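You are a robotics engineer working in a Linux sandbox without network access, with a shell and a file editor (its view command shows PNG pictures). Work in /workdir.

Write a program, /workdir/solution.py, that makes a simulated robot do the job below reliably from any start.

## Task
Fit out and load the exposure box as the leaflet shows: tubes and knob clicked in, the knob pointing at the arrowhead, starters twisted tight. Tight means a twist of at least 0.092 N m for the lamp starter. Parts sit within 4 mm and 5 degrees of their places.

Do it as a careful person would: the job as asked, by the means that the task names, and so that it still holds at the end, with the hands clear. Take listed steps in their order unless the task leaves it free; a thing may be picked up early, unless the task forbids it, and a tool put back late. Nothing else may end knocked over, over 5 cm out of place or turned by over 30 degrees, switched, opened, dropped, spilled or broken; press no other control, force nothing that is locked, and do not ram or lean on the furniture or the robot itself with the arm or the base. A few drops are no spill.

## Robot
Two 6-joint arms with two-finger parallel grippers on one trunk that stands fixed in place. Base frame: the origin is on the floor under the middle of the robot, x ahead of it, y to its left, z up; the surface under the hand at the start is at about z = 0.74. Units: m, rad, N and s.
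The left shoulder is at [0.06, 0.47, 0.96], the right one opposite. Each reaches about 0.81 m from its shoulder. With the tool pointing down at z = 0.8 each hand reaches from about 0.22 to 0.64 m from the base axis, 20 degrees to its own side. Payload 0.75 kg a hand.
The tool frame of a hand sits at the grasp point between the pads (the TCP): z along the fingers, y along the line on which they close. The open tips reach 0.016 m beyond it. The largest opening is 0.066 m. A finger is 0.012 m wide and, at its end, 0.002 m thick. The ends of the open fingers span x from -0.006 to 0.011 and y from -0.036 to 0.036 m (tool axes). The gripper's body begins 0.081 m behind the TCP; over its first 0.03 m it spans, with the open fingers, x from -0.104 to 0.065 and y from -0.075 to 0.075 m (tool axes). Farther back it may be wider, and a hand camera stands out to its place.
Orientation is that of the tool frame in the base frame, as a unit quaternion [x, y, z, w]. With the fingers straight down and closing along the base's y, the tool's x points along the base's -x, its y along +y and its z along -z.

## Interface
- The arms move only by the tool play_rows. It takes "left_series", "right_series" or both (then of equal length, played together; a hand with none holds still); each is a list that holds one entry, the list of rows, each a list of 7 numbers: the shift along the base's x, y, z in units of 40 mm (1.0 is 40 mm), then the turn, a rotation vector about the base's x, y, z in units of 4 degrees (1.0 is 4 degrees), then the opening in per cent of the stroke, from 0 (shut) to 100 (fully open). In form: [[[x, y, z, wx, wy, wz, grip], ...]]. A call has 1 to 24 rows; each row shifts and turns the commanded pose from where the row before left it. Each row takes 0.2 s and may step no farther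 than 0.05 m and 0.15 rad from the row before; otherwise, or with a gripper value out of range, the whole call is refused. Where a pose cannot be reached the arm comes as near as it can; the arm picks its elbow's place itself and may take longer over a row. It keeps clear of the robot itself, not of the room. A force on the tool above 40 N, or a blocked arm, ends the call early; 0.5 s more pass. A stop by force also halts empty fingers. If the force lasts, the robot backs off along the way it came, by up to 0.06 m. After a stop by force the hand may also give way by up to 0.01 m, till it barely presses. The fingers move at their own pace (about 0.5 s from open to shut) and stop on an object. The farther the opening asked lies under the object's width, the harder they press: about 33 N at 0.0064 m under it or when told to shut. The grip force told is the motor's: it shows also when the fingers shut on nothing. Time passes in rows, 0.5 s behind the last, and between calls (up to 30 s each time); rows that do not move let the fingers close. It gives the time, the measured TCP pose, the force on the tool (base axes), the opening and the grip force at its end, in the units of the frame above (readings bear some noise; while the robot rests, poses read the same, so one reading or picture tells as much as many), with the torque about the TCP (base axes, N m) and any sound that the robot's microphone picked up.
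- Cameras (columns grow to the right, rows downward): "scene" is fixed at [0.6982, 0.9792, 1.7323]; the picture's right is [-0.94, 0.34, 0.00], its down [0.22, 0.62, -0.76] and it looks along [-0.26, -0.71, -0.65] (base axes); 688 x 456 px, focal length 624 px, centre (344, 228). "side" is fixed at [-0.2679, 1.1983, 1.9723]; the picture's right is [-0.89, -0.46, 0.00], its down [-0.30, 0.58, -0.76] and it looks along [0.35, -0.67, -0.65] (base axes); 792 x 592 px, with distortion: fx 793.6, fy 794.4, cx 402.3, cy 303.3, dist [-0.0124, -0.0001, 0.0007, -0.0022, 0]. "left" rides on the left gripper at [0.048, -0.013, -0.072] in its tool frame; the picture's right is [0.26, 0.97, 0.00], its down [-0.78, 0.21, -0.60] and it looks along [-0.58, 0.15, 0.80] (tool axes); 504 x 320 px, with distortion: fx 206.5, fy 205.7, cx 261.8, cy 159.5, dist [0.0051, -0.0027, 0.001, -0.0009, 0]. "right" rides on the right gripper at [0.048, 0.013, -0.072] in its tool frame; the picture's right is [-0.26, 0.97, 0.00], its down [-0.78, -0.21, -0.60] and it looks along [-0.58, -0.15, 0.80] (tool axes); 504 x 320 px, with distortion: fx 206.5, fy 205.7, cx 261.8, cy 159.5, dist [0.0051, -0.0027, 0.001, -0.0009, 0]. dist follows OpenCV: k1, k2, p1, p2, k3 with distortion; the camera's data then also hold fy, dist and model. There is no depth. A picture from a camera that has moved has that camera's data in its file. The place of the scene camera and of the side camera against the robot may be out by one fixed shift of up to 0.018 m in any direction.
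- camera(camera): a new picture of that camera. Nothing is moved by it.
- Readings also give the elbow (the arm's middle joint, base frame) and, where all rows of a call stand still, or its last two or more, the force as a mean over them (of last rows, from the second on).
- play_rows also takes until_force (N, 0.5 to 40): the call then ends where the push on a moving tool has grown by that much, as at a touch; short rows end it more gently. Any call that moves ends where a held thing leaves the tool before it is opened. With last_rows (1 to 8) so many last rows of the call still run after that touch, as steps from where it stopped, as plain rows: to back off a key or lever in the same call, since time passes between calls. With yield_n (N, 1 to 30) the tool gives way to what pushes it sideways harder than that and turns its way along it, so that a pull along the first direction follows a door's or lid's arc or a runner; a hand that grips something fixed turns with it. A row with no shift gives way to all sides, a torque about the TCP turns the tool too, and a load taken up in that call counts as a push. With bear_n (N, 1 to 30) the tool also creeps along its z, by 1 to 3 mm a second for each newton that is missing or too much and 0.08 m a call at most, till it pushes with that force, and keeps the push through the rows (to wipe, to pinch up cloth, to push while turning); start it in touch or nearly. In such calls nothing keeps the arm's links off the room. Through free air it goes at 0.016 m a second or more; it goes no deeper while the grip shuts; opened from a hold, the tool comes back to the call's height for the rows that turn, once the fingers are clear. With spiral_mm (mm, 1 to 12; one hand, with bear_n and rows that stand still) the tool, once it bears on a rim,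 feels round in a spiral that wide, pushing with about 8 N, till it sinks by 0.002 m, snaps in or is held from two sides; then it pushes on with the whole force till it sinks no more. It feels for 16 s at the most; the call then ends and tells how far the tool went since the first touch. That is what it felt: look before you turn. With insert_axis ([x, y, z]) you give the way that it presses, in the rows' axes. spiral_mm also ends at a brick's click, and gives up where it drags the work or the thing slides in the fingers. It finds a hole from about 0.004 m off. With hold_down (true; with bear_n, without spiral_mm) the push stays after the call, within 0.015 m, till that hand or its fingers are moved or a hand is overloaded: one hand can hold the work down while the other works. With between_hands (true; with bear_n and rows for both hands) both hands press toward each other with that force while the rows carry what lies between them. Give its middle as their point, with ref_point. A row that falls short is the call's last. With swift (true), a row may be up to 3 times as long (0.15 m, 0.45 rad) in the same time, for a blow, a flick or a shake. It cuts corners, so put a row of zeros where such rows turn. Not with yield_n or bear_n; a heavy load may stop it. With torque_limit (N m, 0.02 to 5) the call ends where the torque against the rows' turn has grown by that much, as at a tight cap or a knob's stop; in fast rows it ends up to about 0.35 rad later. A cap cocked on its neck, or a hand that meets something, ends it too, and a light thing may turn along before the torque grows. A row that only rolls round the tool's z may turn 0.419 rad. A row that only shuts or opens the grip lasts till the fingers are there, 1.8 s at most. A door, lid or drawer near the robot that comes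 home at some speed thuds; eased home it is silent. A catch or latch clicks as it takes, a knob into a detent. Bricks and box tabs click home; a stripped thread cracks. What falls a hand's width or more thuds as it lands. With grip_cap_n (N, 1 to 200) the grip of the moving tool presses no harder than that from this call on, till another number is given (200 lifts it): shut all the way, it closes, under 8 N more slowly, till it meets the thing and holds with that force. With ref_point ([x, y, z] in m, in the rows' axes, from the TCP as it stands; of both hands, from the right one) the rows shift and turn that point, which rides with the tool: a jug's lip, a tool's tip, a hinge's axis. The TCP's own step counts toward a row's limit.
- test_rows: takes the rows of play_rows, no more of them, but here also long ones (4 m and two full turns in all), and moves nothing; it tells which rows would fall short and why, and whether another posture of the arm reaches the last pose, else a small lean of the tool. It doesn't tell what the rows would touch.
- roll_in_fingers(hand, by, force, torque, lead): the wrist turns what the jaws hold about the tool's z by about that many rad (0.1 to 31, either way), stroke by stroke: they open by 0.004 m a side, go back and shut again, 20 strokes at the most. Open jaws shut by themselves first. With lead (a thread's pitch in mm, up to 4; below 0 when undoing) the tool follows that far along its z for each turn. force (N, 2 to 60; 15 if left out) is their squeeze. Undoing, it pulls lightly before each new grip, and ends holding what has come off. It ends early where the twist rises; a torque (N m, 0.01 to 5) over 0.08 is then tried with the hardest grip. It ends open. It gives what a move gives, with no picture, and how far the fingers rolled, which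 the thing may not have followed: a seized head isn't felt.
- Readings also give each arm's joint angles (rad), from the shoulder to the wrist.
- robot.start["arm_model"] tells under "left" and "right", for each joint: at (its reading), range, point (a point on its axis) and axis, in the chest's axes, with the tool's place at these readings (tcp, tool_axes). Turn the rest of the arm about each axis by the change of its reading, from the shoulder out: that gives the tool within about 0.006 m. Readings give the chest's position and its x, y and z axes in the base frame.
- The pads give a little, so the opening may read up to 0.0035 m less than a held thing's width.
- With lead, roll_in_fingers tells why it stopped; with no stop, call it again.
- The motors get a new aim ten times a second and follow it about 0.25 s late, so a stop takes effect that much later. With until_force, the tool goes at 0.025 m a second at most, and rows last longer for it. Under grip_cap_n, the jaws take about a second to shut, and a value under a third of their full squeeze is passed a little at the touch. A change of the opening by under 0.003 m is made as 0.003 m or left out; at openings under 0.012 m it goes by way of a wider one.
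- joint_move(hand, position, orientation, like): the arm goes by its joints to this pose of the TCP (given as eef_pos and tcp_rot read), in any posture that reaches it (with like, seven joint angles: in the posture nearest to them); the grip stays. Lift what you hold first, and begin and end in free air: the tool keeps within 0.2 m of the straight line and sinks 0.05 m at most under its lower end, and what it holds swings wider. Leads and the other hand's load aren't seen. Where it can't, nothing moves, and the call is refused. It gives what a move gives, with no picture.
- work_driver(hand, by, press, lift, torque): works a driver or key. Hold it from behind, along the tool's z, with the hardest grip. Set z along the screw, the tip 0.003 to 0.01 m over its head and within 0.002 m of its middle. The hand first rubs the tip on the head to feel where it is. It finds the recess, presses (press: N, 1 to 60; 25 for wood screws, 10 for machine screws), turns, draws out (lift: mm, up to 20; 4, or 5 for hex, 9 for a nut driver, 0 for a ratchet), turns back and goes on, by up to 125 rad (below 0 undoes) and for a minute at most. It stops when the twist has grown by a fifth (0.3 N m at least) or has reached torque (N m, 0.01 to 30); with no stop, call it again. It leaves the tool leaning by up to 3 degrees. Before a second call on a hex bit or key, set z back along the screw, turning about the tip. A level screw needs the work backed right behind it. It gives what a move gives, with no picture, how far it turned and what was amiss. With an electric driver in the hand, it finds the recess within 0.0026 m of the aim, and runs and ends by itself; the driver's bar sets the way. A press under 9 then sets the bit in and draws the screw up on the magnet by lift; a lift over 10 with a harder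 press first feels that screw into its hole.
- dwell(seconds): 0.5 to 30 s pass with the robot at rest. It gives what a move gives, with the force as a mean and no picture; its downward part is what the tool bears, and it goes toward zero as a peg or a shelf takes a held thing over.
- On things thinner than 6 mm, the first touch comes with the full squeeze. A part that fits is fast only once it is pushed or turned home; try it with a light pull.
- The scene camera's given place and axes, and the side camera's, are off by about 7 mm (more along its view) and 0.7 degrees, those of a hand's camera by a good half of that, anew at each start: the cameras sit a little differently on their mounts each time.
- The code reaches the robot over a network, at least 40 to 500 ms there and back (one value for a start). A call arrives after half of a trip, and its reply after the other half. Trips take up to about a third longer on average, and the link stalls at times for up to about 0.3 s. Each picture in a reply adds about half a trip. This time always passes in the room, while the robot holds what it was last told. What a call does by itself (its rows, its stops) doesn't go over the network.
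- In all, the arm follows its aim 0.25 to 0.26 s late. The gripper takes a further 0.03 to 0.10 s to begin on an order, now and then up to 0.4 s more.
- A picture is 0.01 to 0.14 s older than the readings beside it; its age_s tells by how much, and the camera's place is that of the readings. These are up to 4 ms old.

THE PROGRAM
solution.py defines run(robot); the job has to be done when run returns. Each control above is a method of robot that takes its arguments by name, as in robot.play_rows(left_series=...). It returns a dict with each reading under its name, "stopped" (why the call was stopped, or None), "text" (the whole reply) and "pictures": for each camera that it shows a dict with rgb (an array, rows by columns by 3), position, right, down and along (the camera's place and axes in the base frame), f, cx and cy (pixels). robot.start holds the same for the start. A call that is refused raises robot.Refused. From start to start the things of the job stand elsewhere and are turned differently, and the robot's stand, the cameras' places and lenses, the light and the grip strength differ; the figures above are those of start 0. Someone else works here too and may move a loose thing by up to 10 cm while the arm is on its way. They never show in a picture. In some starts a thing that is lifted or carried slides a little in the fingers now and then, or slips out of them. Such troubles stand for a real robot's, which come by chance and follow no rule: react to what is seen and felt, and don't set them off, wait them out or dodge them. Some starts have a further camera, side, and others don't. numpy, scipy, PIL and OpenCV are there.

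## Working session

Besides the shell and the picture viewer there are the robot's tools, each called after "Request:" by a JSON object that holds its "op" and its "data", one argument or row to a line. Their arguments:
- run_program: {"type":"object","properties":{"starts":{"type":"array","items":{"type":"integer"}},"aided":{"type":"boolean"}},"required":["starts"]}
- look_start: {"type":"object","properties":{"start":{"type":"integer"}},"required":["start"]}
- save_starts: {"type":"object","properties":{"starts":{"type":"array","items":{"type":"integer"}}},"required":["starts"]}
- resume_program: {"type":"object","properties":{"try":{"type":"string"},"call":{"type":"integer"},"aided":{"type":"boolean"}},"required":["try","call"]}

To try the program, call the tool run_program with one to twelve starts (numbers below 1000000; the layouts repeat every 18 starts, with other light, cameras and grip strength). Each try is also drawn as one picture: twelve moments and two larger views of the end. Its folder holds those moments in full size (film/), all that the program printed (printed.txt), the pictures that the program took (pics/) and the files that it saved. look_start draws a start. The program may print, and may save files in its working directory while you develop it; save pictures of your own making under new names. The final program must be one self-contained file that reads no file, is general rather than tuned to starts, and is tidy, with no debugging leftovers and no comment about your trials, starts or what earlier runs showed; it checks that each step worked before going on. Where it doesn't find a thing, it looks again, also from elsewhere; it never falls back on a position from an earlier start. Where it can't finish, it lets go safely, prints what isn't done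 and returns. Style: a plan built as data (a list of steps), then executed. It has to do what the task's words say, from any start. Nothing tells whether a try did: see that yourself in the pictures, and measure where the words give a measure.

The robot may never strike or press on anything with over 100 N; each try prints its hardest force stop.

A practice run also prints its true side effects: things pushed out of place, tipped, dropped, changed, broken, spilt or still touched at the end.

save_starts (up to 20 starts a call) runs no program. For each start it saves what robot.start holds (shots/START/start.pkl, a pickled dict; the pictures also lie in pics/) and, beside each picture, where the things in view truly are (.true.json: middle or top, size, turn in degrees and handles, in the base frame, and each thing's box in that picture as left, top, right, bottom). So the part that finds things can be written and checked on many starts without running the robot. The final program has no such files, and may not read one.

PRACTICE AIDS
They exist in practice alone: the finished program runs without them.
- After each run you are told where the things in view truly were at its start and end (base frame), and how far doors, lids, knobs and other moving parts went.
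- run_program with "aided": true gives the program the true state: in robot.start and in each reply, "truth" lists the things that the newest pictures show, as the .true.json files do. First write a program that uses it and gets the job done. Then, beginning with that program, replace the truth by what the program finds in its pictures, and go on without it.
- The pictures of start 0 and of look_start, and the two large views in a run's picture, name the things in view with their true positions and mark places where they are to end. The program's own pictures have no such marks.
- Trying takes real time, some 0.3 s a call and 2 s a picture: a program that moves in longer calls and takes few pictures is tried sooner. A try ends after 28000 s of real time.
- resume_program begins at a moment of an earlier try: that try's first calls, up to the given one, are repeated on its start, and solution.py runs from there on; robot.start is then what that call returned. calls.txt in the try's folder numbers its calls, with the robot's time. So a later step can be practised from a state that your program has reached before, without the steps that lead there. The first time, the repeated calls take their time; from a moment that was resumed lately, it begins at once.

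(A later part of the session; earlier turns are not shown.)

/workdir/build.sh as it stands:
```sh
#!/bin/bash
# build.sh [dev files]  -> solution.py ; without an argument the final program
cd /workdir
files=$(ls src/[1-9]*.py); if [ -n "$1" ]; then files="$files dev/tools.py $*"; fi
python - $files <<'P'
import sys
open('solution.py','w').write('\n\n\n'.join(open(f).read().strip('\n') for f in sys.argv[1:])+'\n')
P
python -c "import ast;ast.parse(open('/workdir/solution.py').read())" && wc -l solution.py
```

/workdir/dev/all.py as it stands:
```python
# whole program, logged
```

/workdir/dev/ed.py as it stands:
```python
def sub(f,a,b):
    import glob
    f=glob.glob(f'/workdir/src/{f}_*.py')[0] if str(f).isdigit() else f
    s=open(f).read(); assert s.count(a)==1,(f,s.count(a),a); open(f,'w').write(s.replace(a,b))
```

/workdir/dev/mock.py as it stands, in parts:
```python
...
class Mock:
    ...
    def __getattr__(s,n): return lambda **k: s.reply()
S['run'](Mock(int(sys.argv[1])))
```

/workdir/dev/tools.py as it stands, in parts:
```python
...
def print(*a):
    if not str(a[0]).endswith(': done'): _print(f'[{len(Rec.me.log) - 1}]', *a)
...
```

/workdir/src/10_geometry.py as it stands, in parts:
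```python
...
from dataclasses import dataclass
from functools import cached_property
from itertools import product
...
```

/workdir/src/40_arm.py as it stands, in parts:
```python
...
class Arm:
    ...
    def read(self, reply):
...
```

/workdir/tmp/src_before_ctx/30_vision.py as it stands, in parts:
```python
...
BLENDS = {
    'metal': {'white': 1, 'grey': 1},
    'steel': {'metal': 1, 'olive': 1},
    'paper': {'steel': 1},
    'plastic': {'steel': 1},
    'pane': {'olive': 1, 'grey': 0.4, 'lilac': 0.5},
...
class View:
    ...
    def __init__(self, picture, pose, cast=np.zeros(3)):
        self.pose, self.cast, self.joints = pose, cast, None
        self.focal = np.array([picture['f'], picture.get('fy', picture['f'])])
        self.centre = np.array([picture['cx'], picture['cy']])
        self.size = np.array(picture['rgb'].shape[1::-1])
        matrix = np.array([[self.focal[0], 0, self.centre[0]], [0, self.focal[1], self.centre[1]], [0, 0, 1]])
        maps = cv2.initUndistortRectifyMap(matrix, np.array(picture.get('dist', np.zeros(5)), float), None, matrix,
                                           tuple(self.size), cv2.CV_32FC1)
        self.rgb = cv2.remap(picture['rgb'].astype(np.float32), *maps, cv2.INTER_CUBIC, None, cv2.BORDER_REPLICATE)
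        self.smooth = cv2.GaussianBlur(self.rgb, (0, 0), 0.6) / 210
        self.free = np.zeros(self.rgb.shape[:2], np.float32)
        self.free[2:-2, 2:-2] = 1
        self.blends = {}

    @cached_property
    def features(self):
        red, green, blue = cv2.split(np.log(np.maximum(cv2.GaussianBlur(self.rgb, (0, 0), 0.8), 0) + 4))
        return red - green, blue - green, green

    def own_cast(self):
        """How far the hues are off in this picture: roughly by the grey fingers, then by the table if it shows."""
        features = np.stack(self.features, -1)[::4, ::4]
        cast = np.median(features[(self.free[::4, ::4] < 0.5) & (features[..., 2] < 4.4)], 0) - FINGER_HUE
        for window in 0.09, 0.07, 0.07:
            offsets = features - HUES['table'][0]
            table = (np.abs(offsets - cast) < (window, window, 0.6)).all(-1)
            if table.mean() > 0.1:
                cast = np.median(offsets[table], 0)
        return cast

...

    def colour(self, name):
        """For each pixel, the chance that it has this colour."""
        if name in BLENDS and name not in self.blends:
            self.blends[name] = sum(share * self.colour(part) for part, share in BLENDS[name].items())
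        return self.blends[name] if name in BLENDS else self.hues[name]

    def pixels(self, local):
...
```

Request:
{"op": "run_program", "data": {
  "starts": [36,38,39,42,43,47,49,52,53],
  "aided": true
}}

```text
start 36: the simulator could not run this start; take another

start 38: the program ran to its end; ended at 1707 s after 826 calls; force stops 1, the hardest at 46 N; side effects: none; picture: runs/020_start38/film.png
truly, at the start (base frame, m): framed glass middle [0.612, 0.403, 0.749], turned 145.0 degrees; pink coated screen middle [0.369, 0.373, 0.754], turned -78.0 degrees; pressure pad middle [0.335, -0.187, 0.765], turned -88.0 degrees; red ring weight middle [0.337, -0.34, 0.75], turned -173.0 degrees; red ring weight middle [0.38, -0.439, 0.75], turned -30.0 degrees; lamp tube middle [0.552, -0.25, 0.753], turned -68.0 degrees; lamp starter middle [0.464, -0.145, 0.75], turned 67.0 degrees; lamp tube middle [0.586, -0.237, 0.753], turned -68.0 degrees; lamp starter middle [0.421, -0.289, 0.75], turned 151.0 degrees; lamp tube middle [0.619, -0.223, 0.753], turned -68.0 degrees; lamp starter middle [0.49, -0.242, 0.758], turned -97.0 degrees; timer knob middle [0.509, -0.367, 0.748], turned -20.0 degrees; exposure box middle [0.485, 0.051, 0.767], turned -90.0 degrees; tube rest middle [0.586, -0.237, 0.746], turned -68.0 degrees
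truly, at the end (base frame, m): framed glass middle [0.486, 0.098, 0.795], turned -90.0 degrees; pink coated screen middle [0.487, 0.097, 0.805], turned 90.0 degrees; pressure pad middle [0.485, 0.098, 0.818], turned -90.0 degrees; red ring weight middle [0.486, 0.057, 0.824], turned 48.0 degrees; red ring weight middle [0.485, 0.141, 0.824], turned 26.0 degrees; lamp tube middle [0.443, 0.1, 0.762], turned 90.0 degrees; lamp starter middle [0.539, -0.043, 0.78], turned 117.0 degrees; lamp tube middle [0.485, 0.099, 0.762], turned 90.0 degrees; lamp starter middle [0.449, -0.042, 0.78], turned -169.0 degrees; lamp tube middle [0.527, 0.099, 0.762], turned 90.0 degrees; lamp starter middle [0.494, -0.043, 0.78], turned -163.0 degrees; timer knob middle [0.426, -0.083, 0.783], turned -91.0 degrees
[575] pad, attempt 1: the pad did not go into its place
[726] pad, attempt 2: the pad did not go into its place
time 1707.2 cpu 187 calls 827

start 39: the simulator could not run this start; take another

start 42: the program did not end by itself; ended at 160 s after 74 calls; force stops 0; side effects: none; picture: runs/020_start42/film.png
truly, at the start (base frame, m): framed glass middle [0.701, 0.44, 0.749], turned 157.0 degrees; pink coated screen middle [0.417, 0.521, 0.754], turned 114.0 degrees; pressure pad middle [0.343, -0.192, 0.765], turned 106.0 degrees; red ring weight middle [0.539, -0.321, 0.75], turned -105.0 degrees; red ring weight middle [0.337, 0.077, 0.75], turned -70.0 degrees; lamp tube middle [0.554, -0.2, 0.753], turned -86.0 degrees; lamp starter middle [0.442, -0.133, 0.75], turned 56.0 degrees; lamp tube middle [0.59, -0.197, 0.753], turned -86.0 degrees; lamp starter middle [0.596, -0.1, 0.75], turned -173.0 degrees; lamp tube middle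 [0.689, -0.226, 0.748], turned 93.0 degrees; lamp starter middle [0.494, -0.23, 0.75], turned 98.0 degrees; timer knob middle [0.44, -0.292, 0.748], turned 98.0 degrees; exposure box middle [0.485, 0.101, 0.767], turned -90.0 degrees; tube rest middle [0.591, -0.197, 0.746], turned -86.0 degrees
truly, at the end (base frame, m): framed glass middle [0.701, 0.44, 0.749], turned 157.0 degrees; pink coated screen middle [0.417, 0.521, 0.754], turned 114.0 degrees; pressure pad middle [0.343, -0.192, 0.765], turned 106.0 degrees; red ring weight middle [0.539, -0.321, 0.75], turned -105.0 degrees; red ring weight middle [0.337, 0.077, 0.75], turned -70.0 degrees; lamp tube middle [0.554, -0.2, 0.753], turned -86.0 degrees; lamp starter middle [0.442, -0.133, 0.75], turned 56.0 degrees; lamp tube middle [0.59, -0.197, 0.753], turned -86.0 degrees; lamp starter middle [0.596, -0.1, 0.75], turned -173.0 degrees; lamp tube middle [0.689, -0.226, 0.748], turned 93.0 degrees; lamp starter middle [0.494, -0.23, 0.75], turned 98.0 degrees; timer knob middle [0.44, -0.292, 0.748], turned 98.0 degrees

start 43: the program did not end by itself; ended at 116 s after 48 calls; force stops 0; side effects: none; picture: runs/020_start43/film.png
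truly, at the start (base frame, m): framed glass middle [0.573, 0.377, 0.749], turned -99.0 degrees; pink coated screen middle [0.353, 0.364, 0.754], turned 59.0 degrees; pressure pad middle [0.247, -0.282, 0.765], turned 94.0 degrees; red ring weight middle [0.351, -0.401, 0.75], turned 47.0 degrees; red ring weight middle [0.524, -0.444, 0.75], turned -93.0 degrees; lamp tube middle [0.433, -0.322, 0.753], turned -74.0 degrees; lamp starter middle [0.344, -0.202, 0.75], turned -147.0 degrees; lamp tube middle [0.468, -0.312, 0.753], turned -74.0 degrees; lamp starter middle [0.459, -0.208, 0.758], turned -78.0 degrees; lamp tube middle [0.654, -0.293, 0.748], turned 85.0 degrees; lamp starter middle [0.335, -0.325, 0.75], turned 77.0 degrees; timer knob middle [0.459, -0.474, 0.748], turned -46.0 degrees; tube rest middle [0.468, -0.312, 0.746], turned -74.0 degrees; exposure box middle [0.385, 0.001, 0.767], turned -90.0 degrees; exposure leaflet middle [0.744, 0.009, 0.873], turned -91.0 degrees
truly, at the end (base frame, m): framed glass middle [0.573, 0.377, 0.749], turned -99.0 degrees; pink coated screen middle [0.353, 0.364, 0.754], turned 59.0 degrees; pressure pad middle [0.247, -0.282, 0.765], turned 94.0 degrees; red ring weight middle [0.351, -0.401, 0.75], turned 47.0 degrees; red ring weight middle [0.524, -0.444, 0.75], turned -93.0 degrees; lamp tube middle [0.433, -0.322, 0.753], turned -74.0 degrees; lamp starter middle [0.344, -0.202, 0.75], turned -147.0 degrees; lamp tube middle [0.468, -0.312, 0.753], turned -74.0 degrees; lamp starter middle [0.459, -0.208, 0.758], turned -78.0 degrees; lamp tube middle [0.654, -0.293, 0.748], turned 85.0 degrees; lamp starter middle [0.335, -0.325, 0.75], turned 77.0 degrees; timer knob middle [0.459, -0.474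, 0.748], turned -46.0 degrees; exposure box middle [0.385, 0.001, 0.767], turned -90.0 degrees; exposure leaflet middle [0.744, 0.009, 0.873], turned -91.0 degrees; tube rest middle [0.468, -0.312, 0.746], turned -74.0 degrees

start 47: the simulator could not run this start; take another

start 49: the program ran to its end; ended at 1587 s after 852 calls; force stops 1, the hardest at 49 N; side effects: none; picture: runs/020_start49/film.png
truly, at the start (base frame, m): framed glass middle [0.651, 0.489, 0.749], turned 70.0 degrees; pink coated screen middle [0.426, 0.483, 0.754], turned -103.0 degrees; pressure pad middle [0.287, -0.179, 0.765], turned 83.0 degrees; red ring weight middle [0.274, -0.045, 0.75], turned 55.0 degrees; red ring weight middle [0.27, -0.313, 0.75], turned -101.0 degrees; lamp tube middle [0.498, -0.2, 0.753], turned -90.0 degrees; lamp starter middle [0.428, -0.106, 0.75], turned 155.0 degrees; lamp tube middle [0.534, -0.2, 0.753], turned -90.0 degrees; lamp starter middle [0.418, -0.188, 0.75], turned -179.0 degrees; lamp tube middle [0.631, -0.243, 0.748], turned 75.0 degrees; lamp starter middle [0.398, -0.251, 0.75], turned 135.0 degrees; timer knob middle [0.339, -0.315, 0.748], turned 23.0 degrees; tube rest middle [0.535, -0.2, 0.746], turned -90.0 degrees; exposure box middle [0.435, 0.101, 0.767], turned -90.0 degrees
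truly, at the end (base frame, m): framed glass middle [0.436, 0.149, 0.795], turned -90.0 degrees; pink coated screen middle [0.435, 0.151, 0.805], turned 89.0 degrees; pressure pad middle [0.435, 0.151, 0.818], turned 89.0 degrees; red ring weight middle [0.435, 0.193, 0.824], turned 54.0 degrees; red ring weight middle [0.434, 0.109, 0.824], turned -81.0 degrees; lamp tube middle [0.477, 0.149, 0.762], turned -90.0 degrees; lamp starter middle [0.489, 0.007, 0.78], turned 48.0 degrees; lamp tube middle [0.435, 0.149, 0.762], turned -91.0 degrees; lamp starter middle [0.444, 0.007, 0.78], turned -141.0 degrees; lamp tube middle [0.393, 0.149, 0.762], turned 90.0 degrees; lamp starter middle [0.399, 0.007, 0.78], turned 84.0 degrees; timer knob middle [0.376, -0.034, 0.783], turned -90.0 degrees
[567] glass, attempt 1: the glass did not go into its place
[685] glass, attempt 2: the glass has slid too far in the fingers
time 1587.3 cpu 175 calls 853

start 52: the program did not end by itself; ended at 153 s after 63 calls; force stops 0; side effects: none; picture: runs/020_start52/film.png
truly, at the start (base frame, m): framed glass middle [0.503, 0.417, 0.749], turned -89.0 degrees; pink coated screen middle [0.285, 0.464, 0.754], turned -71.0 degrees; pressure pad middle [0.23, -0.065, 0.765], turned -91.0 degrees; red ring weight middle [0.245, -0.376, 0.75], turned -172.0 degrees; red ring weight middle [0.36, -0.401, 0.75], turned 65.0 degrees; lamp tube middle [0.448, -0.2, 0.753], turned -90.0 degrees; lamp starter middle [0.359, -0.111, 0.75], turned -34.0 degrees; lamp tube middle [0.484, -0.2, 0.753], turned -90.0 degrees; lamp starter middle [0.326, -0.188, 0.75], turned -25.0 degrees; lamp tube middle [0.656, -0.164, 0.748], turned 89.0 degrees; lamp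 starter middle [0.288, -0.246, 0.75], turned 10.0 degrees; timer knob middle [0.32, -0.335, 0.748], turned -42.0 degrees; tube rest middle [0.485, -0.2, 0.746], turned -90.0 degrees; exposure box middle [0.385, 0.101, 0.767], turned -90.0 degrees
truly, at the end (base frame, m): framed glass middle [0.503, 0.417, 0.749], turned -89.0 degrees; pink coated screen middle [0.285, 0.464, 0.754], turned -71.0 degrees; pressure pad middle [0.23, -0.065, 0.765], turned -91.0 degrees; red ring weight middle [0.245, -0.376, 0.75], turned -172.0 degrees; red ring weight middle [0.36, -0.401, 0.75], turned 65.0 degrees; lamp tube middle [0.448, -0.2, 0.753], turned -90.0 degrees; lamp starter middle [0.359, -0.111, 0.75], turned -34.0 degrees; lamp tube middle [0.484, -0.2, 0.753], turned -90.0 degrees; lamp starter middle [0.326, -0.188, 0.75], turned -25.0 degrees; lamp tube middle [0.656, -0.164, 0.748], turned 89.0 degrees; lamp starter middle [0.288, -0.246, 0.75], turned 10.0 degrees; timer knob middle [0.32, -0.335, 0.748], turned -42.0 degrees; exposure leaflet middle [0.705, 0.23, 0.873], turned -89.0 degrees; tube rest middle [0.485, -0.2, 0.746], turned -90.0 degrees; exposure box middle [0.385, 0.101, 0.767], turned -90.0 degrees

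start 53: the program ran to its end; ended at 1087 s after 565 calls; force stops 0; side effects: none; picture: runs/020_start53/film.png
truly, at the start (base frame, m): framed glass middle [0.521, 0.287, 0.749], turned 84.0 degrees; pink coated screen middle [0.306, 0.414, 0.754], turned -8.0 degrees; pressure pad middle [0.238, -0.312, 0.765], turned -88.0 degrees; red ring weight middle [0.464, -0.545, 0.75], turned -51.0 degrees; red ring weight middle [0.312, -0.505, 0.75], turned 82.0 degrees; lamp tube middle [0.448, -0.35, 0.753], turned -90.0 degrees; lamp starter middle [0.457, -0.233, 0.75], turned 91.0 degrees; lamp tube middle [0.614, -0.364, 0.748], turned -61.0 degrees; lamp starter middle [0.326, -0.298, 0.75], turned 159.0 degrees; lamp tube middle [0.52, -0.35, 0.753], turned -90.0 degrees; lamp starter middle [0.336, -0.364, 0.758], turned -115.0 degrees; timer knob middle [0.298, -0.431, 0.748], turned 159.0 degrees; exposure box middle [0.385, -0.049, 0.767], turned -90.0 degrees; exposure leaflet middle [0.687, -0.064, 0.873], turned -96.0 degrees; tube rest middle [0.485, -0.35, 0.746], turned -90.0 degrees
truly, at the end (base frame, m): framed glass middle [0.385, -0.001, 0.795], turned -90.0 degrees; pink coated screen middle [0.384, 0.0, 0.805], turned -90.0 degrees; pressure pad middle [0.385, 0.002, 0.818], turned -91.0 degrees; red ring weight middle [0.384, -0.04, 0.824], turned 36.0 degrees; red ring weight middle [0.385, 0.044, 0.824], turned 20.0 degrees; lamp tube middle [0.427, -0.001, 0.762], turned -90.0 degrees; lamp starter middle [0.44, -0.143, 0.78], turned 164.0 degrees; lamp tube middle [0.343, -0.001, 0.762], turned 90.0 degrees; lamp starter middle [0.395, -0.143, 0.78], turned -172.0 degrees; lamp tube middle [0.385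, -0.001, 0.762], turned -90.0 degrees; lamp starter middle [0.35, -0.143, 0.78], turned -167.0 degrees; timer knob middle [0.327, -0.184, 0.783], turned -90.0 degrees; tube rest middle [0.485, -0.35, 0.746], turned -90.0 degrees
[474] pad, attempt 1: the pad is 7.3 mm and 0.9 degrees off
time 1086.5 cpu 193 calls 566
```

```bash
cd /workdir; ls runs | grep 020; for n in 42 43 52; do echo "== $n"; ls runs/020_start$n; tail -5 runs/020_start$n/printed.txt; tail -3 runs/020_start$n/calls.txt | cut -c1-300; done; free -m; nproc; cat /sys/fs/cgroup/memory.max /sys/fs/cgroup/memory.events 2>/dev/null; df -h /workdir | tail -1
```

```text
020_start36
020_start38
020_start39
020_start42
020_start43
020_start47
020_start49
020_start52
020_start53
== 42
calls.txt
film
film.png
pics
printed.txt
solution.py
72 155.4 s play_rows
73 155.6 s camera
74 160.1 s play_rows
== 43
calls.txt
film
film.png
pics
printed.txt
solution.py
46 108.3 s camera
47 112.4 s play_rows
48 116.2 s camera
== 52
calls.txt
film
film.png
pics
printed.txt
solution.py
61 149.4 s camera
62 152.4 s play_rows
63 152.7 s camera
               total        used        free      shared  buff/cache   available
Mem:            3984         276        3797          13          69        3708
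Swap:              0           0           0
2
/dev/vda        252G  2.6G   79G   4% /
```

```bash
cd /workdir && for n in 38 49 53; do python dev/tr.py 020_start$n | sed 's/np.float64//g; s/array//g' | cut -c1-420; done
```

```text
1 t=4 cpu=0 survey: [74] leg ('right', 0, 16, 10, ([ 624., -217.,   12.]), ([280.,   5.,   9.]), False) 
75 t=262 cpu=146 tube 1: [89] leg ('left', 0, 16, 0, ([280.,   7.,   9.]), ([526., 105.,  22.]), True) [112] misfit 0.4 -1.7 -1.5 | -0.3 -0.0 -0.1 [112] leg ('right', 0, 16, 10, ([ 589., -231.,   13.]), ([280.,   5.,   9.]), False) 
113 t=342 cpu=149 tube 2: [128] leg ('left', 0, 16, 0, ([281.,   6.,   9.]), ([484., 105.,  22.]), True) [148] misfit 0.2 -0.3 0.2 | -0.1 -0.2 0.2 [148] leg ('right', 0, 16, 0, ([ 555., -246.,   13.]), ([280.,   5.,   9.]), False) 
149 t=421 cpu=152 tube 3: [164] leg ('left', 0, 16, 0, ([282.,   6.,   9.]), ([442., 104.,  22.]), True) [169] leg ('left', 0, 16, 0, ([325.,  42.,   8.]), ([442., 104.,  22.]), True) [192] misfit 0.1 -0.3 0.1 | 0.1 -0.3 -0.0 [192] leg ('right', 13, 21, 0, ([ 466., -142.,   10.]), ([280.,   5.,  10.]), False) 
193 t=513 cpu=156 starter 1: [206] leg ('left', 8, 21, 45, ([279.,   6.,  10.]), ([360.,   5.,  18.]), False) [223] leg ('right', 3, 21, 24, ([361.,   6.,  18.]), ([541., -36.,  40.]), True) [270] misfit 0.1 0.2 -0.8 | 0.0 0.2 -0.0 [270] leg ('right', 1, 21, 12, ([ 491., -238.,   18.]), ([496., -37.,  40.]), True) 
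271 t=676 cpu=162 starter 2: [299] misfit 0.2 -0.1 -1.3 | 0.0 0.3 -0.0 [299] leg ('right', 20, 21, 0, ([ 422., -286.,   10.]), ([ 420., -235.,   10.]), False) 
300 t=735 cpu=165 starter 3: [314] leg ('right', 8, 21, 45, ([ 421., -235.,   10.]), ([ 450., -190.,   18.]), False) [332] leg ('right', 1, 21, 12, ([ 453., -188.,   18.]), ([451., -38.,  40.]), True) [362] misfit -0.1 0.1 -1.7 | 0.6 -0.2 -0.0 [362] leg ('right', 0, 30, 0, ([ 515., -364.,   -1.]), ([429., -79.,  35.]), True) 
363 t=868 cpu=169 knob: [383] misfit -0.0 -0.1 -1.0 | -0.1 -0.1 -0.9 [383] leg ('left', 16, 10, 12, ([605., 411.,  -0.]), ([484., 105.,  46.]), True) 
384 t=907 cpu=170 glass: [405] misfit -0.8 0.4 -1.3 | -0.5 -0.8 -0.2 [405] leg ('left', 0, 18, 1, ([363., 377.,  -0.]), ([484., 105.,  51.]), True) 
406 t=960 cpu=171 screen: [424] misfit -0.4 -0.4 -0.3 | -0.1 -0.2 0.3 [424] leg ('right', 0, 14, 0, ([ 335., -183.,   -0.]), ([310.,   5.,   0.]), False) 
425 t=1004 cpu=172 pad: [441] leg ('left', 7, 14, 0, ([311.,   6.,   0.]), ([483., 104.,  53.]), True) [575] SETBACK the pad did not go into its place [580] STOP stopped in row 7 (left hand): the force  [585] box 484.5 55.8 [587] leg ('left', 0, 14, 1, ([312.,  -0.,  -0.]), ([483., 104.,  53.]), True) [726] SETBACK the pad did not go into its place [736] box 484.5 55.8 [738] leg ('left', 7, 14, 1, ([312.,  -2.,  -0.]
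759 t=1566 cpu=184 weight 1: [786] misfit 1.1 -0.3 2.0 | -0.1 0.2 0.0 [786] leg ('right', 0, 44, 0, ([ 384., -436.,   -0.]), ([290.,   5.,   0.]), False) 
787 t=1622 cpu=186 weight 2: [800] leg ('left', 0, 44, 0, ([291.,   6.,   0.]), ([482., 146.,  74.]), True) [823] misfit -0.4 0.7 0.7 | -0.3 -0.1 -0.6 

1 t=3 cpu=0 survey: [74] leg ('right', 0, 16, 10, ([ 503., -206.,    9.]), ([260.,   5.,   9.]), False) 
75 t=175 cpu=79 tube 1: [87] leg ('left', 0, 16, 0, ([260.,   7.,   9.]), ([483., 145.,  22.]), True) [121] misfit 0.3 -0.9 -1.1 | -0.2 0.0 0.2 [121] leg ('right', 0, 16, 1, ([ 537., -205.,   13.]), ([260.,   5.,   9.]), False) 
122 t=304 cpu=131 tube 2: [135] leg ('left', 0, 16, 0, ([260.,   6.,   9.]), ([441., 146.,  22.]), True) [160] misfit -0.0 0.1 -0.1 | -0.0 -0.1 -0.2 [160] leg ('right', 2, 16, 12, ([ 633., -250.,    8.]), ([280.,  35.,   9.]), False) 
161 t=380 cpu=135 tube 3: [177] leg ('left', 0, 16, 0, ([282.,  37.,   9.]), ([399., 146.,  22.]), True) [197] misfit 0.0 -0.4 -0.4 | 0.1 -0.0 -0.1 [197] leg ('right', 13, 21, 0, ([ 431., -110.,   10.]), ([ 390., -145.,   10.]), False) 
198 t=454 cpu=139 starter 1: [213] leg ('right', 8, 21, 45, ([ 391., -144.,   10.]), ([ 440., -280.,   18.]), False) [232] leg ('right', 2, 21, 12, ([ 441., -280.,   18.]), ([495.,   3.,  40.]), True) [285] misfit 0.0 0.4 -0.6 | 0.2 0.1 -0.0 [285] leg ('right', 20, 21, 1, ([ 420., -192.,   10.]), ([ 430., -190.,   10.]), False) 
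286 t=628 cpu=147 starter 2: [300] leg ('right', 8, 21, 45, ([ 432., -189.,   10.]), ([ 450., -205.,   18.]), False) [316] leg ('right', 1, 21, 12, ([ 451., -205.,   18.]), ([450.,   3.,  40.]), True) [346] misfit 0.4 -0.2 -1.4 | -0.1 0.1 0.2 [346] leg ('right', 20, 21, 0, ([ 398., -255.,    9.]), ([ 390., -205.,   10.]), False) 
347 t=752 cpu=154 starter 3: [361] leg ('right', 8, 21, 45, ([ 391., -205.,   10.]), ([ 390., -265.,   18.]), False) [377] leg ('right', 0, 21, 0, ([ 392., -264.,   18.]), ([405.,   4.,  40.]), True) [407] misfit -0.2 0.1 -1.3 | 0.5 -0.4 0.0 [407] leg ('right', 0, 30, 0, ([ 339., -319.,   -0.]), ([381., -37.,  35.]), True) 
408 t=878 cpu=159 knob: [432] misfit 0.5 -0.2 -1.3 | -0.1 -0.1 0.3 [432] leg ('left', 7, 10, 2, ([663., 482.,   1.]), ([441., 146.,  46.]), True) 
433 t=920 cpu=160 glass: [567] SETBACK the glass did not go into its place [578] box 440.7 96.5 [580] leg ('left', 7, 10, 2, ([668., 486.,   0.]), ([441., 146.,  46.]), True) [682] STOP stopped in row 5 (left hand): the force  [685] SETBACK the glass has slid too far in the fingers [696] box 439.9 96.0 [698] leg ('left', 7, 10, 2, ([669., 489.,   3.]), ([441., 145.,  46.]), True) [724] misfit 1.0 -0.2 -1.4 | -0.3 0.0
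725 t=1352 cpu=170 screen: [744] misfit -0.3 2.0 -0.7 | -0.3 0.4 0.1 [744] leg ('right', 0, 14, 0, ([ 290., -182.,   -0.]), ([270.,  65.,   0.]), False) 
745 t=1390 cpu=171 pad: [759] leg ('left', 0, 14, 0, ([269.,  65.,   0.]), ([441., 147.,  52.]), True) [784] misfit -1.0 0.6 0.3 | 1.1 -0.5 0.2 [784] leg ('left', 0, 44, 0, ([279., -48.,  -0.]), ([440., 189.,  74.]), True) 
785 t=1464 cpu=172 weight 1: [804] misfit -0.2 0.7 -0.2 | -0.2 0.2 0.7 [804] leg ('right', 0, 44, 0, ([ 271., -316.,   -0.]), ([270., -25.,   0.]), False) 
805 t=1500 cpu=174 weight 2: [819] leg ('left', 0, 44, 0, ([270., -24.,   0.]), ([439., 105.,  73.]), True) [849] misfit -0.1 -0.0 1.6 | 0.1 0.2 1.1 

1 t=4 cpu=0 survey: [76] leg ('right', 0, 16, 0, ([ 453., -351.,   12.]), ([433.,   0.,  22.]), True) 
77 t=185 cpu=112 tube 1: [96] misfit 0.2 0.8 -0.9 | 0.3 0.0 0.3 [96] leg ('right', 0, 16, 1, ([ 527., -350.,   14.]), ([391.,   0.,  22.]), True) 
97 t=264 cpu=164 tube 2: [113] misfit -1.3 1.7 -1.7 | 0.0 0.1 -0.0 [113] leg ('right', 0, 16, 10, ([ 620., -364.,    8.]), ([349.,   0.,  22.]), True) 
114 t=296 cpu=165 tube 3: [136] misfit -0.5 -0.1 -0.1 | -0.2 -0.0 0.1 [136] leg ('right', 13, 21, 0, ([ 463., -233.,   10.]), ([ 460., -250.,   10.]), False) 
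137 t=339 cpu=169 starter 1: [150] leg ('right', 8, 21, 45, ([ 463., -249.,   10.]), ([ 420., -310.,   18.]), False) [167] leg ('right', 0, 21, 0, ([ 424., -309.,   18.]), ([ 446., -142.,   40.]), True) [194] misfit 0.1 0.2 -1.0 | 0.2 -0.5 -0.0 [194] leg ('right', 13, 21, 0, ([ 330., -298.,   10.]), ([ 400., -280.,   10.]), False) 
195 t=460 cpu=177 starter 2: [209] leg ('right', 8, 21, 45, ([ 401., -280.,   10.]), ([ 420., -310.,   18.]), False) [225] leg ('right', 0, 21, 0, ([ 420., -310.,   18.]), ([ 401., -142.,   40.]), True) [256] misfit 0.1 0.3 -0.7 | 0.3 -0.4 0.0 [256] leg ('right', 0, 21, 1, ([ 342., -363.,   18.]), ([ 356., -142.,   40.]), True) 
257 t=585 cpu=182 starter 3: [258] leg ('right', 0, 21, 1, ([ 364., -410.,   17.]), ([ 356., -142.,   40.]), True) [286] misfit 0.0 0.0 -1.2 | 0.4 -0.4 -0.0 [286] leg ('right', 0, 30, 0, ([ 305., -431.,   -0.]), ([ 333., -183.,   35.]), True) 
287 t=637 cpu=184 knob: [305] misfit 0.6 -0.2 -1.1 | -0.0 0.0 0.5 [305] leg ('left', 14, 10, 1, ([527., 287.,  -0.]), ([391.,   0.,  46.]), True) 
306 t=669 cpu=185 glass: [428] misfit -1.8 0.6 1.5 | -0.6 0.1 0.3 [428] leg ('left', 0, 18, 0, ([311., 414.,  -0.]), ([391.,   0.,  51.]), True) 
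429 t=847 cpu=188 screen: [452] misfit -0.3 1.0 -0.8 | -0.0 0.1 -0.1 [452] leg ('right', 0, 14, 0, ([ 242., -311.,   -0.]), ([390.,   1.,  52.]), True) 
453 t=891 cpu=189 pad: [474] misfit -2.0 -1.9 6.7 | -0.7 0.5 -0.3 [474] SETBACK the pad is 7.3 mm and 0.9 degrees off [478] box 390.9 -48.7 [480] leg ('left', 0, 14, 1, ([388.,  -1.,  59.]), ([390.,   1.,  52.]), True) [505] misfit 1.0 1.3 0.0 | 0.8 -0.2 -0.1 [505] leg ('right', 2, 44, 12, ([ 319., -505.,   -0.]), ([391.,  44.,  74.]), True) 
506 t=984 cpu=191 weight 1: [531] misfit -0.2 0.3 0.4 | 0.0 -0.1 -0.0 [531] leg ('right', 0, 44, 0, ([ 470., -545.,   -0.]), ([391., -40.,  73.]), True) 
532 t=1031 cpu=192 weight 2: [562] misfit -0.3 -0.0 2.1 | 0.3 0.0 -0.2 
```

```bash
cd /workdir && (dmesg 2>/dev/null | grep -i -E "oom|killed" | tail -8); cat > tmp/mem.py <<'EOF'
import resource,sys,os,time
sys.argv=['x','0']
src=open('/workdir/dev/mock.py').read().replace("S['run'](Mock(int(sys.argv[1])))","")
exec(src)
S['PLAN'].clear()
t=time.process_time(); print('before',resource.getrusage(0).ru_maxrss//1024)
S['run'](Mock(0)); print('peak MB',resource.getrusage(0).ru_maxrss//1024,'cpu',time.process_time()-t)
EOF
python tmp/mem.py
```

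```text
Traceback (most recent call last):
  File "/workdir/tmp/mem.py", line 6, in <module>
    t=time.process_time(); print('before',resource.getrusage(0).ru_maxrss//1024)
                           ~~~~~^^^^^^^^^^^^^^^^^^^^^^^^^^^^^^^^^^^^^^^^^^^^^^^^
  File "solution.py", line 1809, in print
    if not str(a[0]).endswith(': done'): _print(f'[{len(Rec.me.log) - 1}]', *a)
                                                        ^^^^^^
AttributeError: type object 'Rec' has no attribute 'me'
```

```bash
cd /workdir && python dev/tr.py 020_start38 438 470 | cut -c1-200; python dev/tr.py 020_start38 570 600 | cut -c1-200
```

```text
438 r set_down>glide (313.7,5.2,41.7) err(0.6,0.3,2.3) F(3,8,11) g15.4 held(310.7,5.3,0.3) true(310.3,4.0,0.0) 0 yaw-0/0
439 r relax>glide (313.8,5.4,41.7) err(0.1,0.2,0.0) F(2,4,-2) g15.4 held(310.8,5.5,0.3) true(310.3,4.0,0.0) 0 yaw-0/0
440 r set_down>let_go>grip (314.1,5.2,41.7) F(2,3,-2) g32.3 held(311.2,5.3,0.3) true(310.3,4.0,0.0) 0 yaw-0/0
441 r let_go>glide (314.1,5.1,93.4) err(-0.0,-0.1,1.6) F(-2,-2,-6) g32.3 leg ('left', 7, 14, 0, ([311.,   6.,   0.]), ([483., 104.,  53.]), True)
442 r make_way>travel (326.0,-466.1,315.2) err(0.8,-1.8,0.2)
443 l fetch>travel (313.8,2.6,94.9) err(-0.1,-2.9,1.9)
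444 l fetch
445 l close_on>glide (312.4,5.5,65.4) err(-0.7,0.4,-1.3) F(-1,3,3) g32.4
446 l close_on>glide (313.4,4.6,41.7) err(0.3,-0.5,-1.1) F(0,-0,4) g32.4
447 l fetch>close_on>grip (313.7,4.7,41.7) F(-2,3,6) g15.4
448 l lift_out>glide (314.6,3.1,61.1) err(0.9,-1.7,-5.6) F(-0,0,-8) g15.4 held(310.9,2.7,19.2) true(311.3,2.1,19.0) 0 yaw-0/-180
449 l lower_into>travel (488.0,104.2,146.9) err(1.2,-0.4,4.3)
450 l lower_into>glide (485.9,106.7,125.0) err(-0.9,2.1,-1.6) F(0,-0,2) g15.4 held(482.3,106.7,83.1) true(481.7,106.8,84.0) 1 yaw1/-179
451 l lower_into>look_in_hand seen(0.2,-0.5,-0.4) inhand(-1.9,0.1,-6.9)(0.0,-2.3,0.2) est-true(2.4,0.1,5.9) tilt1.0
452 l settle>glide (486.8,104.0,120.6) err(0.3,0.0,2.3) F(-13,10,-0) g15.4 held(483.9,103.9,85.6) true(482.7,103.8,79.0) 2 yaw1/-179
453 l lower_into>glide (486.4,104.3,107.6) err(-0.1,0.4,-0.6) F(2,-2,3) g15.4 held(483.4,104.4,72.7) true(481.7,103.8,66.0) 2 yaw1/-179
454 l lower_into>glide (486.9,103.9,95.0) err(0.4,-0.1,9.3) F(-1,2,14) g15.4 held(484.2,103.7,60.1) true(482.7,103.8,53.0) 0 yaw1/-179
455 l lower_into>glide (486.2,103.3,118.2) err(-0.2,-1.1,-1.4) F(8,-6,-5) g15.4 held(483.3,103.1,83.3) true(481.8,102.8,76.0) 0 yaw2/-179
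456 l lower_into>look_in_hand seen(0.5,-1.0,-0.1) inhand(1.2,-0.5,2.0)(0.5,1.1,-0.3) est-true(0.3,-0.2,4.3) tilt0.0
457 l settle>nudge (487.8,103.2,121.4) err(0.4,-0.7,3.2) F(-6,6,-2) g15.4 held(484.0,102.5,84.4) true(483.8,102.8,79.0) 0 yaw1/-179
458 l settle>nudge (488.0,104.3,121.4) err(0.4,0.4,-0.0) F(-0,0,-2) g15.4 held(484.2,103.9,84.4) true(483.7,103.8,79.0) 1 yaw1/-179
459 l lower_into>glide (485.4,104.0,107.8) err(-1.9,0.4,-2.7) F(2,-1,2) g15.4 held(481.4,104.0,70.9) true(481.7,104.8,67.0) 1 yaw1/-179
460 l lower_into>glide (486.4,104.5,94.1) err(-0.8,1.0,6.1) F(6,-5,18) g15.4 held(482.7,104.4,57.1) true(481.7,104.8,53.0) 0 yaw1/-179
461 l lower_into>glide (485.6,105.7,115.9) err(-1.3,1.2,-5.7) F(1,0,-6) g15.4 held(481.6,105.9,79.0) true(481.7,105.8,75.0) 1 yaw1/-179
462 l lower_into>look_in_hand seen(-0.0,-0.4,-0.9) inhand(0.2,-0.4,2.1)(0.2,-0.0,-0.1) est-true(-0.4,-0.2,1.9) tilt1.0
463 l settle>glide (486.6,103.9,121.4) err(-0.5,-0.3,-0.5) F(6,-4,-5) g15.4 held(482.7,103.6,82.3) true(482.7,103.8,79.0) 0 yaw1/-179
464 l lower_into>glide (486.0,104.7,111.9) err(-1.1,0.5,0.0) F(2,-2,3) g15.4 held(482.2,104.3,72.8) true(481.7,104.8,71.0) 0 yaw-0/-179
465 l lower_into>glide (486.4,104.1,94.4) err(-0.7,-0.1,5.0) F(-15,13,5) g15.4 held(482.6,103.7,55.3) true(482.7,103.8,53.0) 0 yaw-0/-180
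466 l lower_into>glide (486.5,105.3,123.4) err(-0.6,0.5,-0.3) F(1,-0,-7) g15.4 held(482.8,105.0,84.3) true(482.7,104.8,82.0) 0 yaw1/-179
467 l lower_into>look_in_hand seen(-0.2,-0.8,-0.4) inhand(-0.5,-0.3,-6.0)(0.2,-1.3,-0.5) est-true(0.8,-0.1,8.3) tilt0.0
468 l settle>glide (487.8,105.0,119.6) err(0.5,0.4,3.3) F(-15,13,-1) g15.4 held(484.0,104.4,86.5) true(483.7,104.8,79.0) 1 yaw-0/-179
469 l settle>nudge (488.0,104.8,119.8) err(0.6,0.1,0.3) F(-6,4,-4) g15.4 held(484.2,104.2,86.8) true(483.7,104.8,79.0) 1 yaw-0/-179
470 l settle>glide (487.4,103.8,117.1) err(0.2,-0.8,0.8) F(-12,12,-2) g15.4 held(483.6,103.3,84.0) true(482.7,103.8,76.0) 1 yaw-0/-180
570 l lower_into>glide (493.1,103.2,92.4) err(3.5,-2.8,21.6) F(4,-4,23) g15.4 held(488.6,102.4,72.5) true(487.7,103.9,53.0) 0 yaw1/-179
571 l lower_into>glide (490.1,103.7,104.9) err(2.0,-1.3,0.4) F(7,-5,-6) g15.4 held(485.4,103.0,85.0) true(485.7,104.8,66.0) 1 yaw1/-179
572 l lower_into>look_in_hand seen(1.5,-0.9,-0.2) inhand(0.2,-0.0,-0.8)(0.1,-0.2,-0.0) est-true(-0.5,-1.9,19.9) tilt1.0
573 l settle>nudge (487.5,104.1,104.4) err(-0.6,0.1,-0.6) F(5,-4,-2) g15.4 held(482.3,103.4,85.5) true(482.7,104.8,66.0) 2 yaw2/-178
574 l lower_into>glide (488.3,104.8,94.0) err(0.5,0.7,1.5) F(6,-4,6) g15.4 held(483.1,104.1,75.0) true(482.7,105.8,55.0) 1 yaw1/-179
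575 l lower_into>glide (490.4,103.0,91.6) err(2.6,-1.0,21.6) F(4,-2,24) g15.4 held(485.6,102.1,72.5) true(484.7,103.8,53.0) 0 yaw1/-179 SETBACK the pad did not go into its place
576 l lift_out>glide (489.1,104.1,114.1) err(-1.3,1.1,-2.5) F(1,0,-8) g15.4 held(484.1,103.4,95.1) true(484.7,104.8,76.0) 1 yaw1/-179
577 l set_down>travel (314.0,5.4,50.1) err(-1.2,0.1,1.4)
578 l put_aside>set_down>look_in_hand inhand(0.1,-0.0,-0.1)(0.0,0.3,-0.5) est-true(-0.7,-0.3,19.3) tilt2.0
579 l set_down>glide (316.0,3.2,38.3) err(0.8,-2.1,11.7) F(-1,4,19) g15.4 held(310.9,2.4,19.5) true(311.3,3.1,0.0) 0 yaw-0/-180
580 l set_down>glide (316.5,2.5,38.3) err(1.2,-2.8,21.7) F(-2,4,4) g15.4 held(311.4,1.6,19.4) true(311.3,2.1,0.0) 0 yaw-0/180 STOP stopped in row 7 (left hand): the force on the tool passed i
581 l relax>glide (317.8,0.2,41.2) err(1.3,-2.3,2.9) F(0,-0,-7) g15.4 held(312.8,-0.9,22.3) true(312.4,0.1,2.0) 0 yaw-0/-180
582 l set_down>let_go>grip (318.6,-1.2,43.3) F(0,0,-6) g32.3 held(313.7,-2.4,24.5) true(312.4,-0.9,0.0) 0 yaw-0/-180
583 l let_go>glide (323.0,-9.2,109.8) err(4.4,-7.9,16.4) F(0,-0,-5) g32.3
584 l look>travel (492.5,81.2,254.1) err(1.0,-3.0,13.0)
585 l take_stock>look box 484.5 55.8
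586 l look>travel (338.1,13.6,170.4) err(0.3,-1.0,0.2)
587 l take_stock>look leg ('left', 0, 14, 1, ([312.,  -0.,  -0.]), ([483., 104.,  53.]), True)
588 l fetch>travel (315.5,-0.3,93.1) err(0.0,-0.5,0.4)
589 l fetch
590 l close_on>glide (315.6,-0.2,65.5) err(0.0,0.2,-1.1) F(0,-3,4) g32.3
591 l close_on>glide (313.9,1.7,40.1) err(-1.6,2.2,-2.5) F(-4,6,3) g32.3
592 l fetch>close_on>grip (314.4,1.5,40.1) F(-4,7,4) g15.4
593 l lift_out>glide (314.2,1.8,61.8) err(-0.2,0.3,-3.3) F(0,-1,-8) g15.4 held(312.2,1.9,21.3) true(313.3,1.1,22.0) 0 yaw-1/-1
594 l lower_into>travel (487.1,105.8,142.1) err(2.0,1.3,0.9)
595 l lower_into>glide (484.8,105.5,124.8) err(-0.2,1.0,-0.4) F(-6,6,0) g15.4 held(483.1,105.5,84.2) true(482.7,104.8,85.0) 0 yaw2/2
596 l lower_into>look_in_hand seen(0.6,-1.5,-0.7) inhand(-0.9,-0.2,-10.6)(0.0,-1.0,0.0) est-true(1.3,0.6,9.8) tilt0.0
597 l settle>glide (486.1,101.2,114.7) err(0.9,-1.8,1.8) F(-13,12,-1) g15.4 held(485.0,100.8,84.8) true(483.8,100.8,74.0) 1 yaw1/1
598 l settle>nudge (485.3,102.7,113.6) err(0.1,-0.2,-1.1) F(9,-8,-1) g15.4 held(484.0,102.5,83.6) true(483.8,102.8,74.0) 1 yaw1/1
599 l lower_into>glide (484.2,103.6,104.2) err(-1.0,0.6,1.3) F(0,-2,3) g15.4 held(483.0,103.4,74.2) true(481.7,103.8,64.0) 1 yaw1/1
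600 l lower_into>glide (485.0,103.2,92.5) err(-0.3,0.1,12.0) F(1,-1,18) g15.4 held(483.8,102.7,62.5) true(482.7,103.8,53.0) 0 yaw1/1
```

```bash
cd /workdir && sed -i 's/print(/_p(/g; s/^import resource/_p=print\nimport resource/' tmp/mem.py && python tmp/mem.py; cat tmp/t43.py; python tmp/t43.py 020_start38:451 020_start38:596 020_start53:466 2>&1 | tail; python dev/tr.py 020_start53 460 476 | cut -c1-200
```

```text
before 94
time 157.19999999999973 cpu 51 calls 75
peak MB 1150 cpu 50.425662925
# in-hand pictures with the logged estimate: RUN:i,j
exec(open('/workdir/dev/lib.py').read())
ims=[];lab=[]
for a in sys.argv[1:]:
    run,idx=a.split(':'); log=load(run)
    for i in map(int,idx.split(',')):
        t=log[i][3]; v=view_at(run,log,i); T=t['pose']@inverse(t['mount'])
        for M in (t['held'][1],t['held_after']):
            ims.append(crop(v,[(t['held'][0],T@M)],4,25)); lab.append(f'{run[4:]} {i}')
show(ims,4,380,400,lab)
Traceback (most recent call last):
  File "/workdir/tmp/t43.py", line 7, in <module>
    t=log[i][3]; v=view_at(run,log,i); T=t['pose']@inverse(t['mount'])
                   ~~~~~~~^^^^^^^^^^^
  File "<string>", line 85, in view_at
  File "<string>", line 17, in picture
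KeyError: 'right'
460 r fetch>close_on>grip (247.3,-310.1,44.1) F(2,3,9) g15.2
461 r lift_out>glide (246.1,-310.6,68.2) err(-1.2,-0.5,-0.9) F(-2,-0,-10) g15.2 held(242.5,-310.9,25.0) true(243.6,-312.0,25.0) 0 yaw3/4
462 r lower_into>travel (394.4,0.4,145.6) err(0.5,-0.9,2.1)
463 r lower_into>glide (394.2,2.0,128.7) err(0.2,0.6,1.3) F(3,3,3) g15.2 held(390.8,2.1,85.5) true(390.8,2.3,86.0) 0 yaw-1/-0
464 r lower_into>look_in_hand seen(-0.3,-0.6,0.1) inhand(-0.5,0.4,-2.2)(-0.3,-1.8,0.6) est-true(0.5,0.2,1.7) tilt0.0
465 r settle>glide (393.6,0.7,124.9) err(-0.7,0.3,0.7) F(-15,-20,-4) g15.2 held(389.4,0.8,84.0) true(389.8,0.3,82.0) 2 yaw0/1
466 r settle>nudge (393.8,0.4,126.7) err(-0.3,-0.0,1.8) F(-12,-14,-4) g15.2 held(389.7,0.4,85.8) true(389.8,0.3,84.0) 2 yaw0/0
467 r lower_into>glide (394.8,1.1,114.2) err(0.5,0.6,-0.1) F(3,6,4) g15.2 held(390.6,1.1,73.2) true(390.8,1.3,72.0) 2 yaw0/0
468 r lower_into>glide (394.6,1.7,95.9) err(0.3,1.2,4.1) F(-1,-2,9) g15.2 held(390.3,1.9,54.9) true(390.8,1.3,53.0) 0 yaw0/0
469 r relax>glide (394.8,1.3,96.2) err(0.2,-0.4,0.3) F(-9,-14,-4) g15.2 held(390.6,1.4,55.2) true(390.8,1.3,54.0) 0 yaw0/0
470 r settle>nudge (394.2,0.5,98.3) err(-0.2,-0.0,2.1) F(-12,-16,-4) g15.2 held(389.8,0.4,57.4) true(389.8,0.3,57.0) 0 yaw0/-0
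471 r lay_in>let_go>grip (394.9,1.1,99.4) F(7,10,0) g22.4 held(390.6,1.1,58.5) true(390.8,0.3,53.0) 0 yaw0/-0
472 r let_go>glide (394.6,2.0,148.5) err(-0.3,0.9,-0.9) F(-3,-3,-6) g22.4
473 r look>travel (405.2,-21.0,211.0) err(-2.6,0.1,1.1)
474 r misfit>look seen(-0.1,-0.2,-0.6) misfit -2.0 -1.9 6.7 | -0.7 0.5 -0.3 SETBACK the pad is 7.3 mm and 0.9 degrees off
475 r clear_hands>grip (404.5,-21.1,212.4) F(5,8,-2) g32.3
476 r clear_hands>glide (402.5,-20.7,251.4) err(-2.0,0.4,-0.9) F(-16,-17,-6) g32.3
```

```bash
cd /workdir && python - <<'EOF'
exec(open('dev/ed.py').read())
sub(10,"from functools import cached_property","from functools import lru_cache")
sub(30,"""        self.blends = {}

    @cached_property
    def features""","""
    def features""")
sub(30,"np.stack(self.features, -1)","np.stack(self.features(), -1)")
sub(30,"""    @cached_property
    def hues(self):
        features = [feature - float(offset) for feature, offset in zip(self.features, self.cast)]""","""    @lru_cache(maxsize=2)
    def hues(self):
        features = [feature - float(offset) for feature, offset in zip(self.features(), self.cast)]""")
sub(30,"""    def colour(self, name):
        \"\"\"For each pixel, the chance that it has this colour.\"\"\"
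        if name in BLENDS and name not in self.blends:
            self.blends[name] = sum(share * self.colour(part) for part, share in BLENDS[name].items())
        return self.blends[name] if name in BLENDS else self.hues[name]
""","""    @lru_cache(maxsize=30)
    def colour(self, name):
        \"\"\"For each pixel, the chance that it has this colour.\"\"\"
        if name in BLENDS:
            return sum(share * self.colour(part) for part, share in BLENDS[name].items())
        return self.hues()[name]
""")
EOF
./build.sh dev/all.py; python tmp/mem.py
python tmp/t43.py 020_start38:451,596,467 020_start53:464
```

```text
1815 solution.py
before 93
time 157.19999999999973 cpu 50 calls 75
peak MB 909 cpu 49.022332724
```

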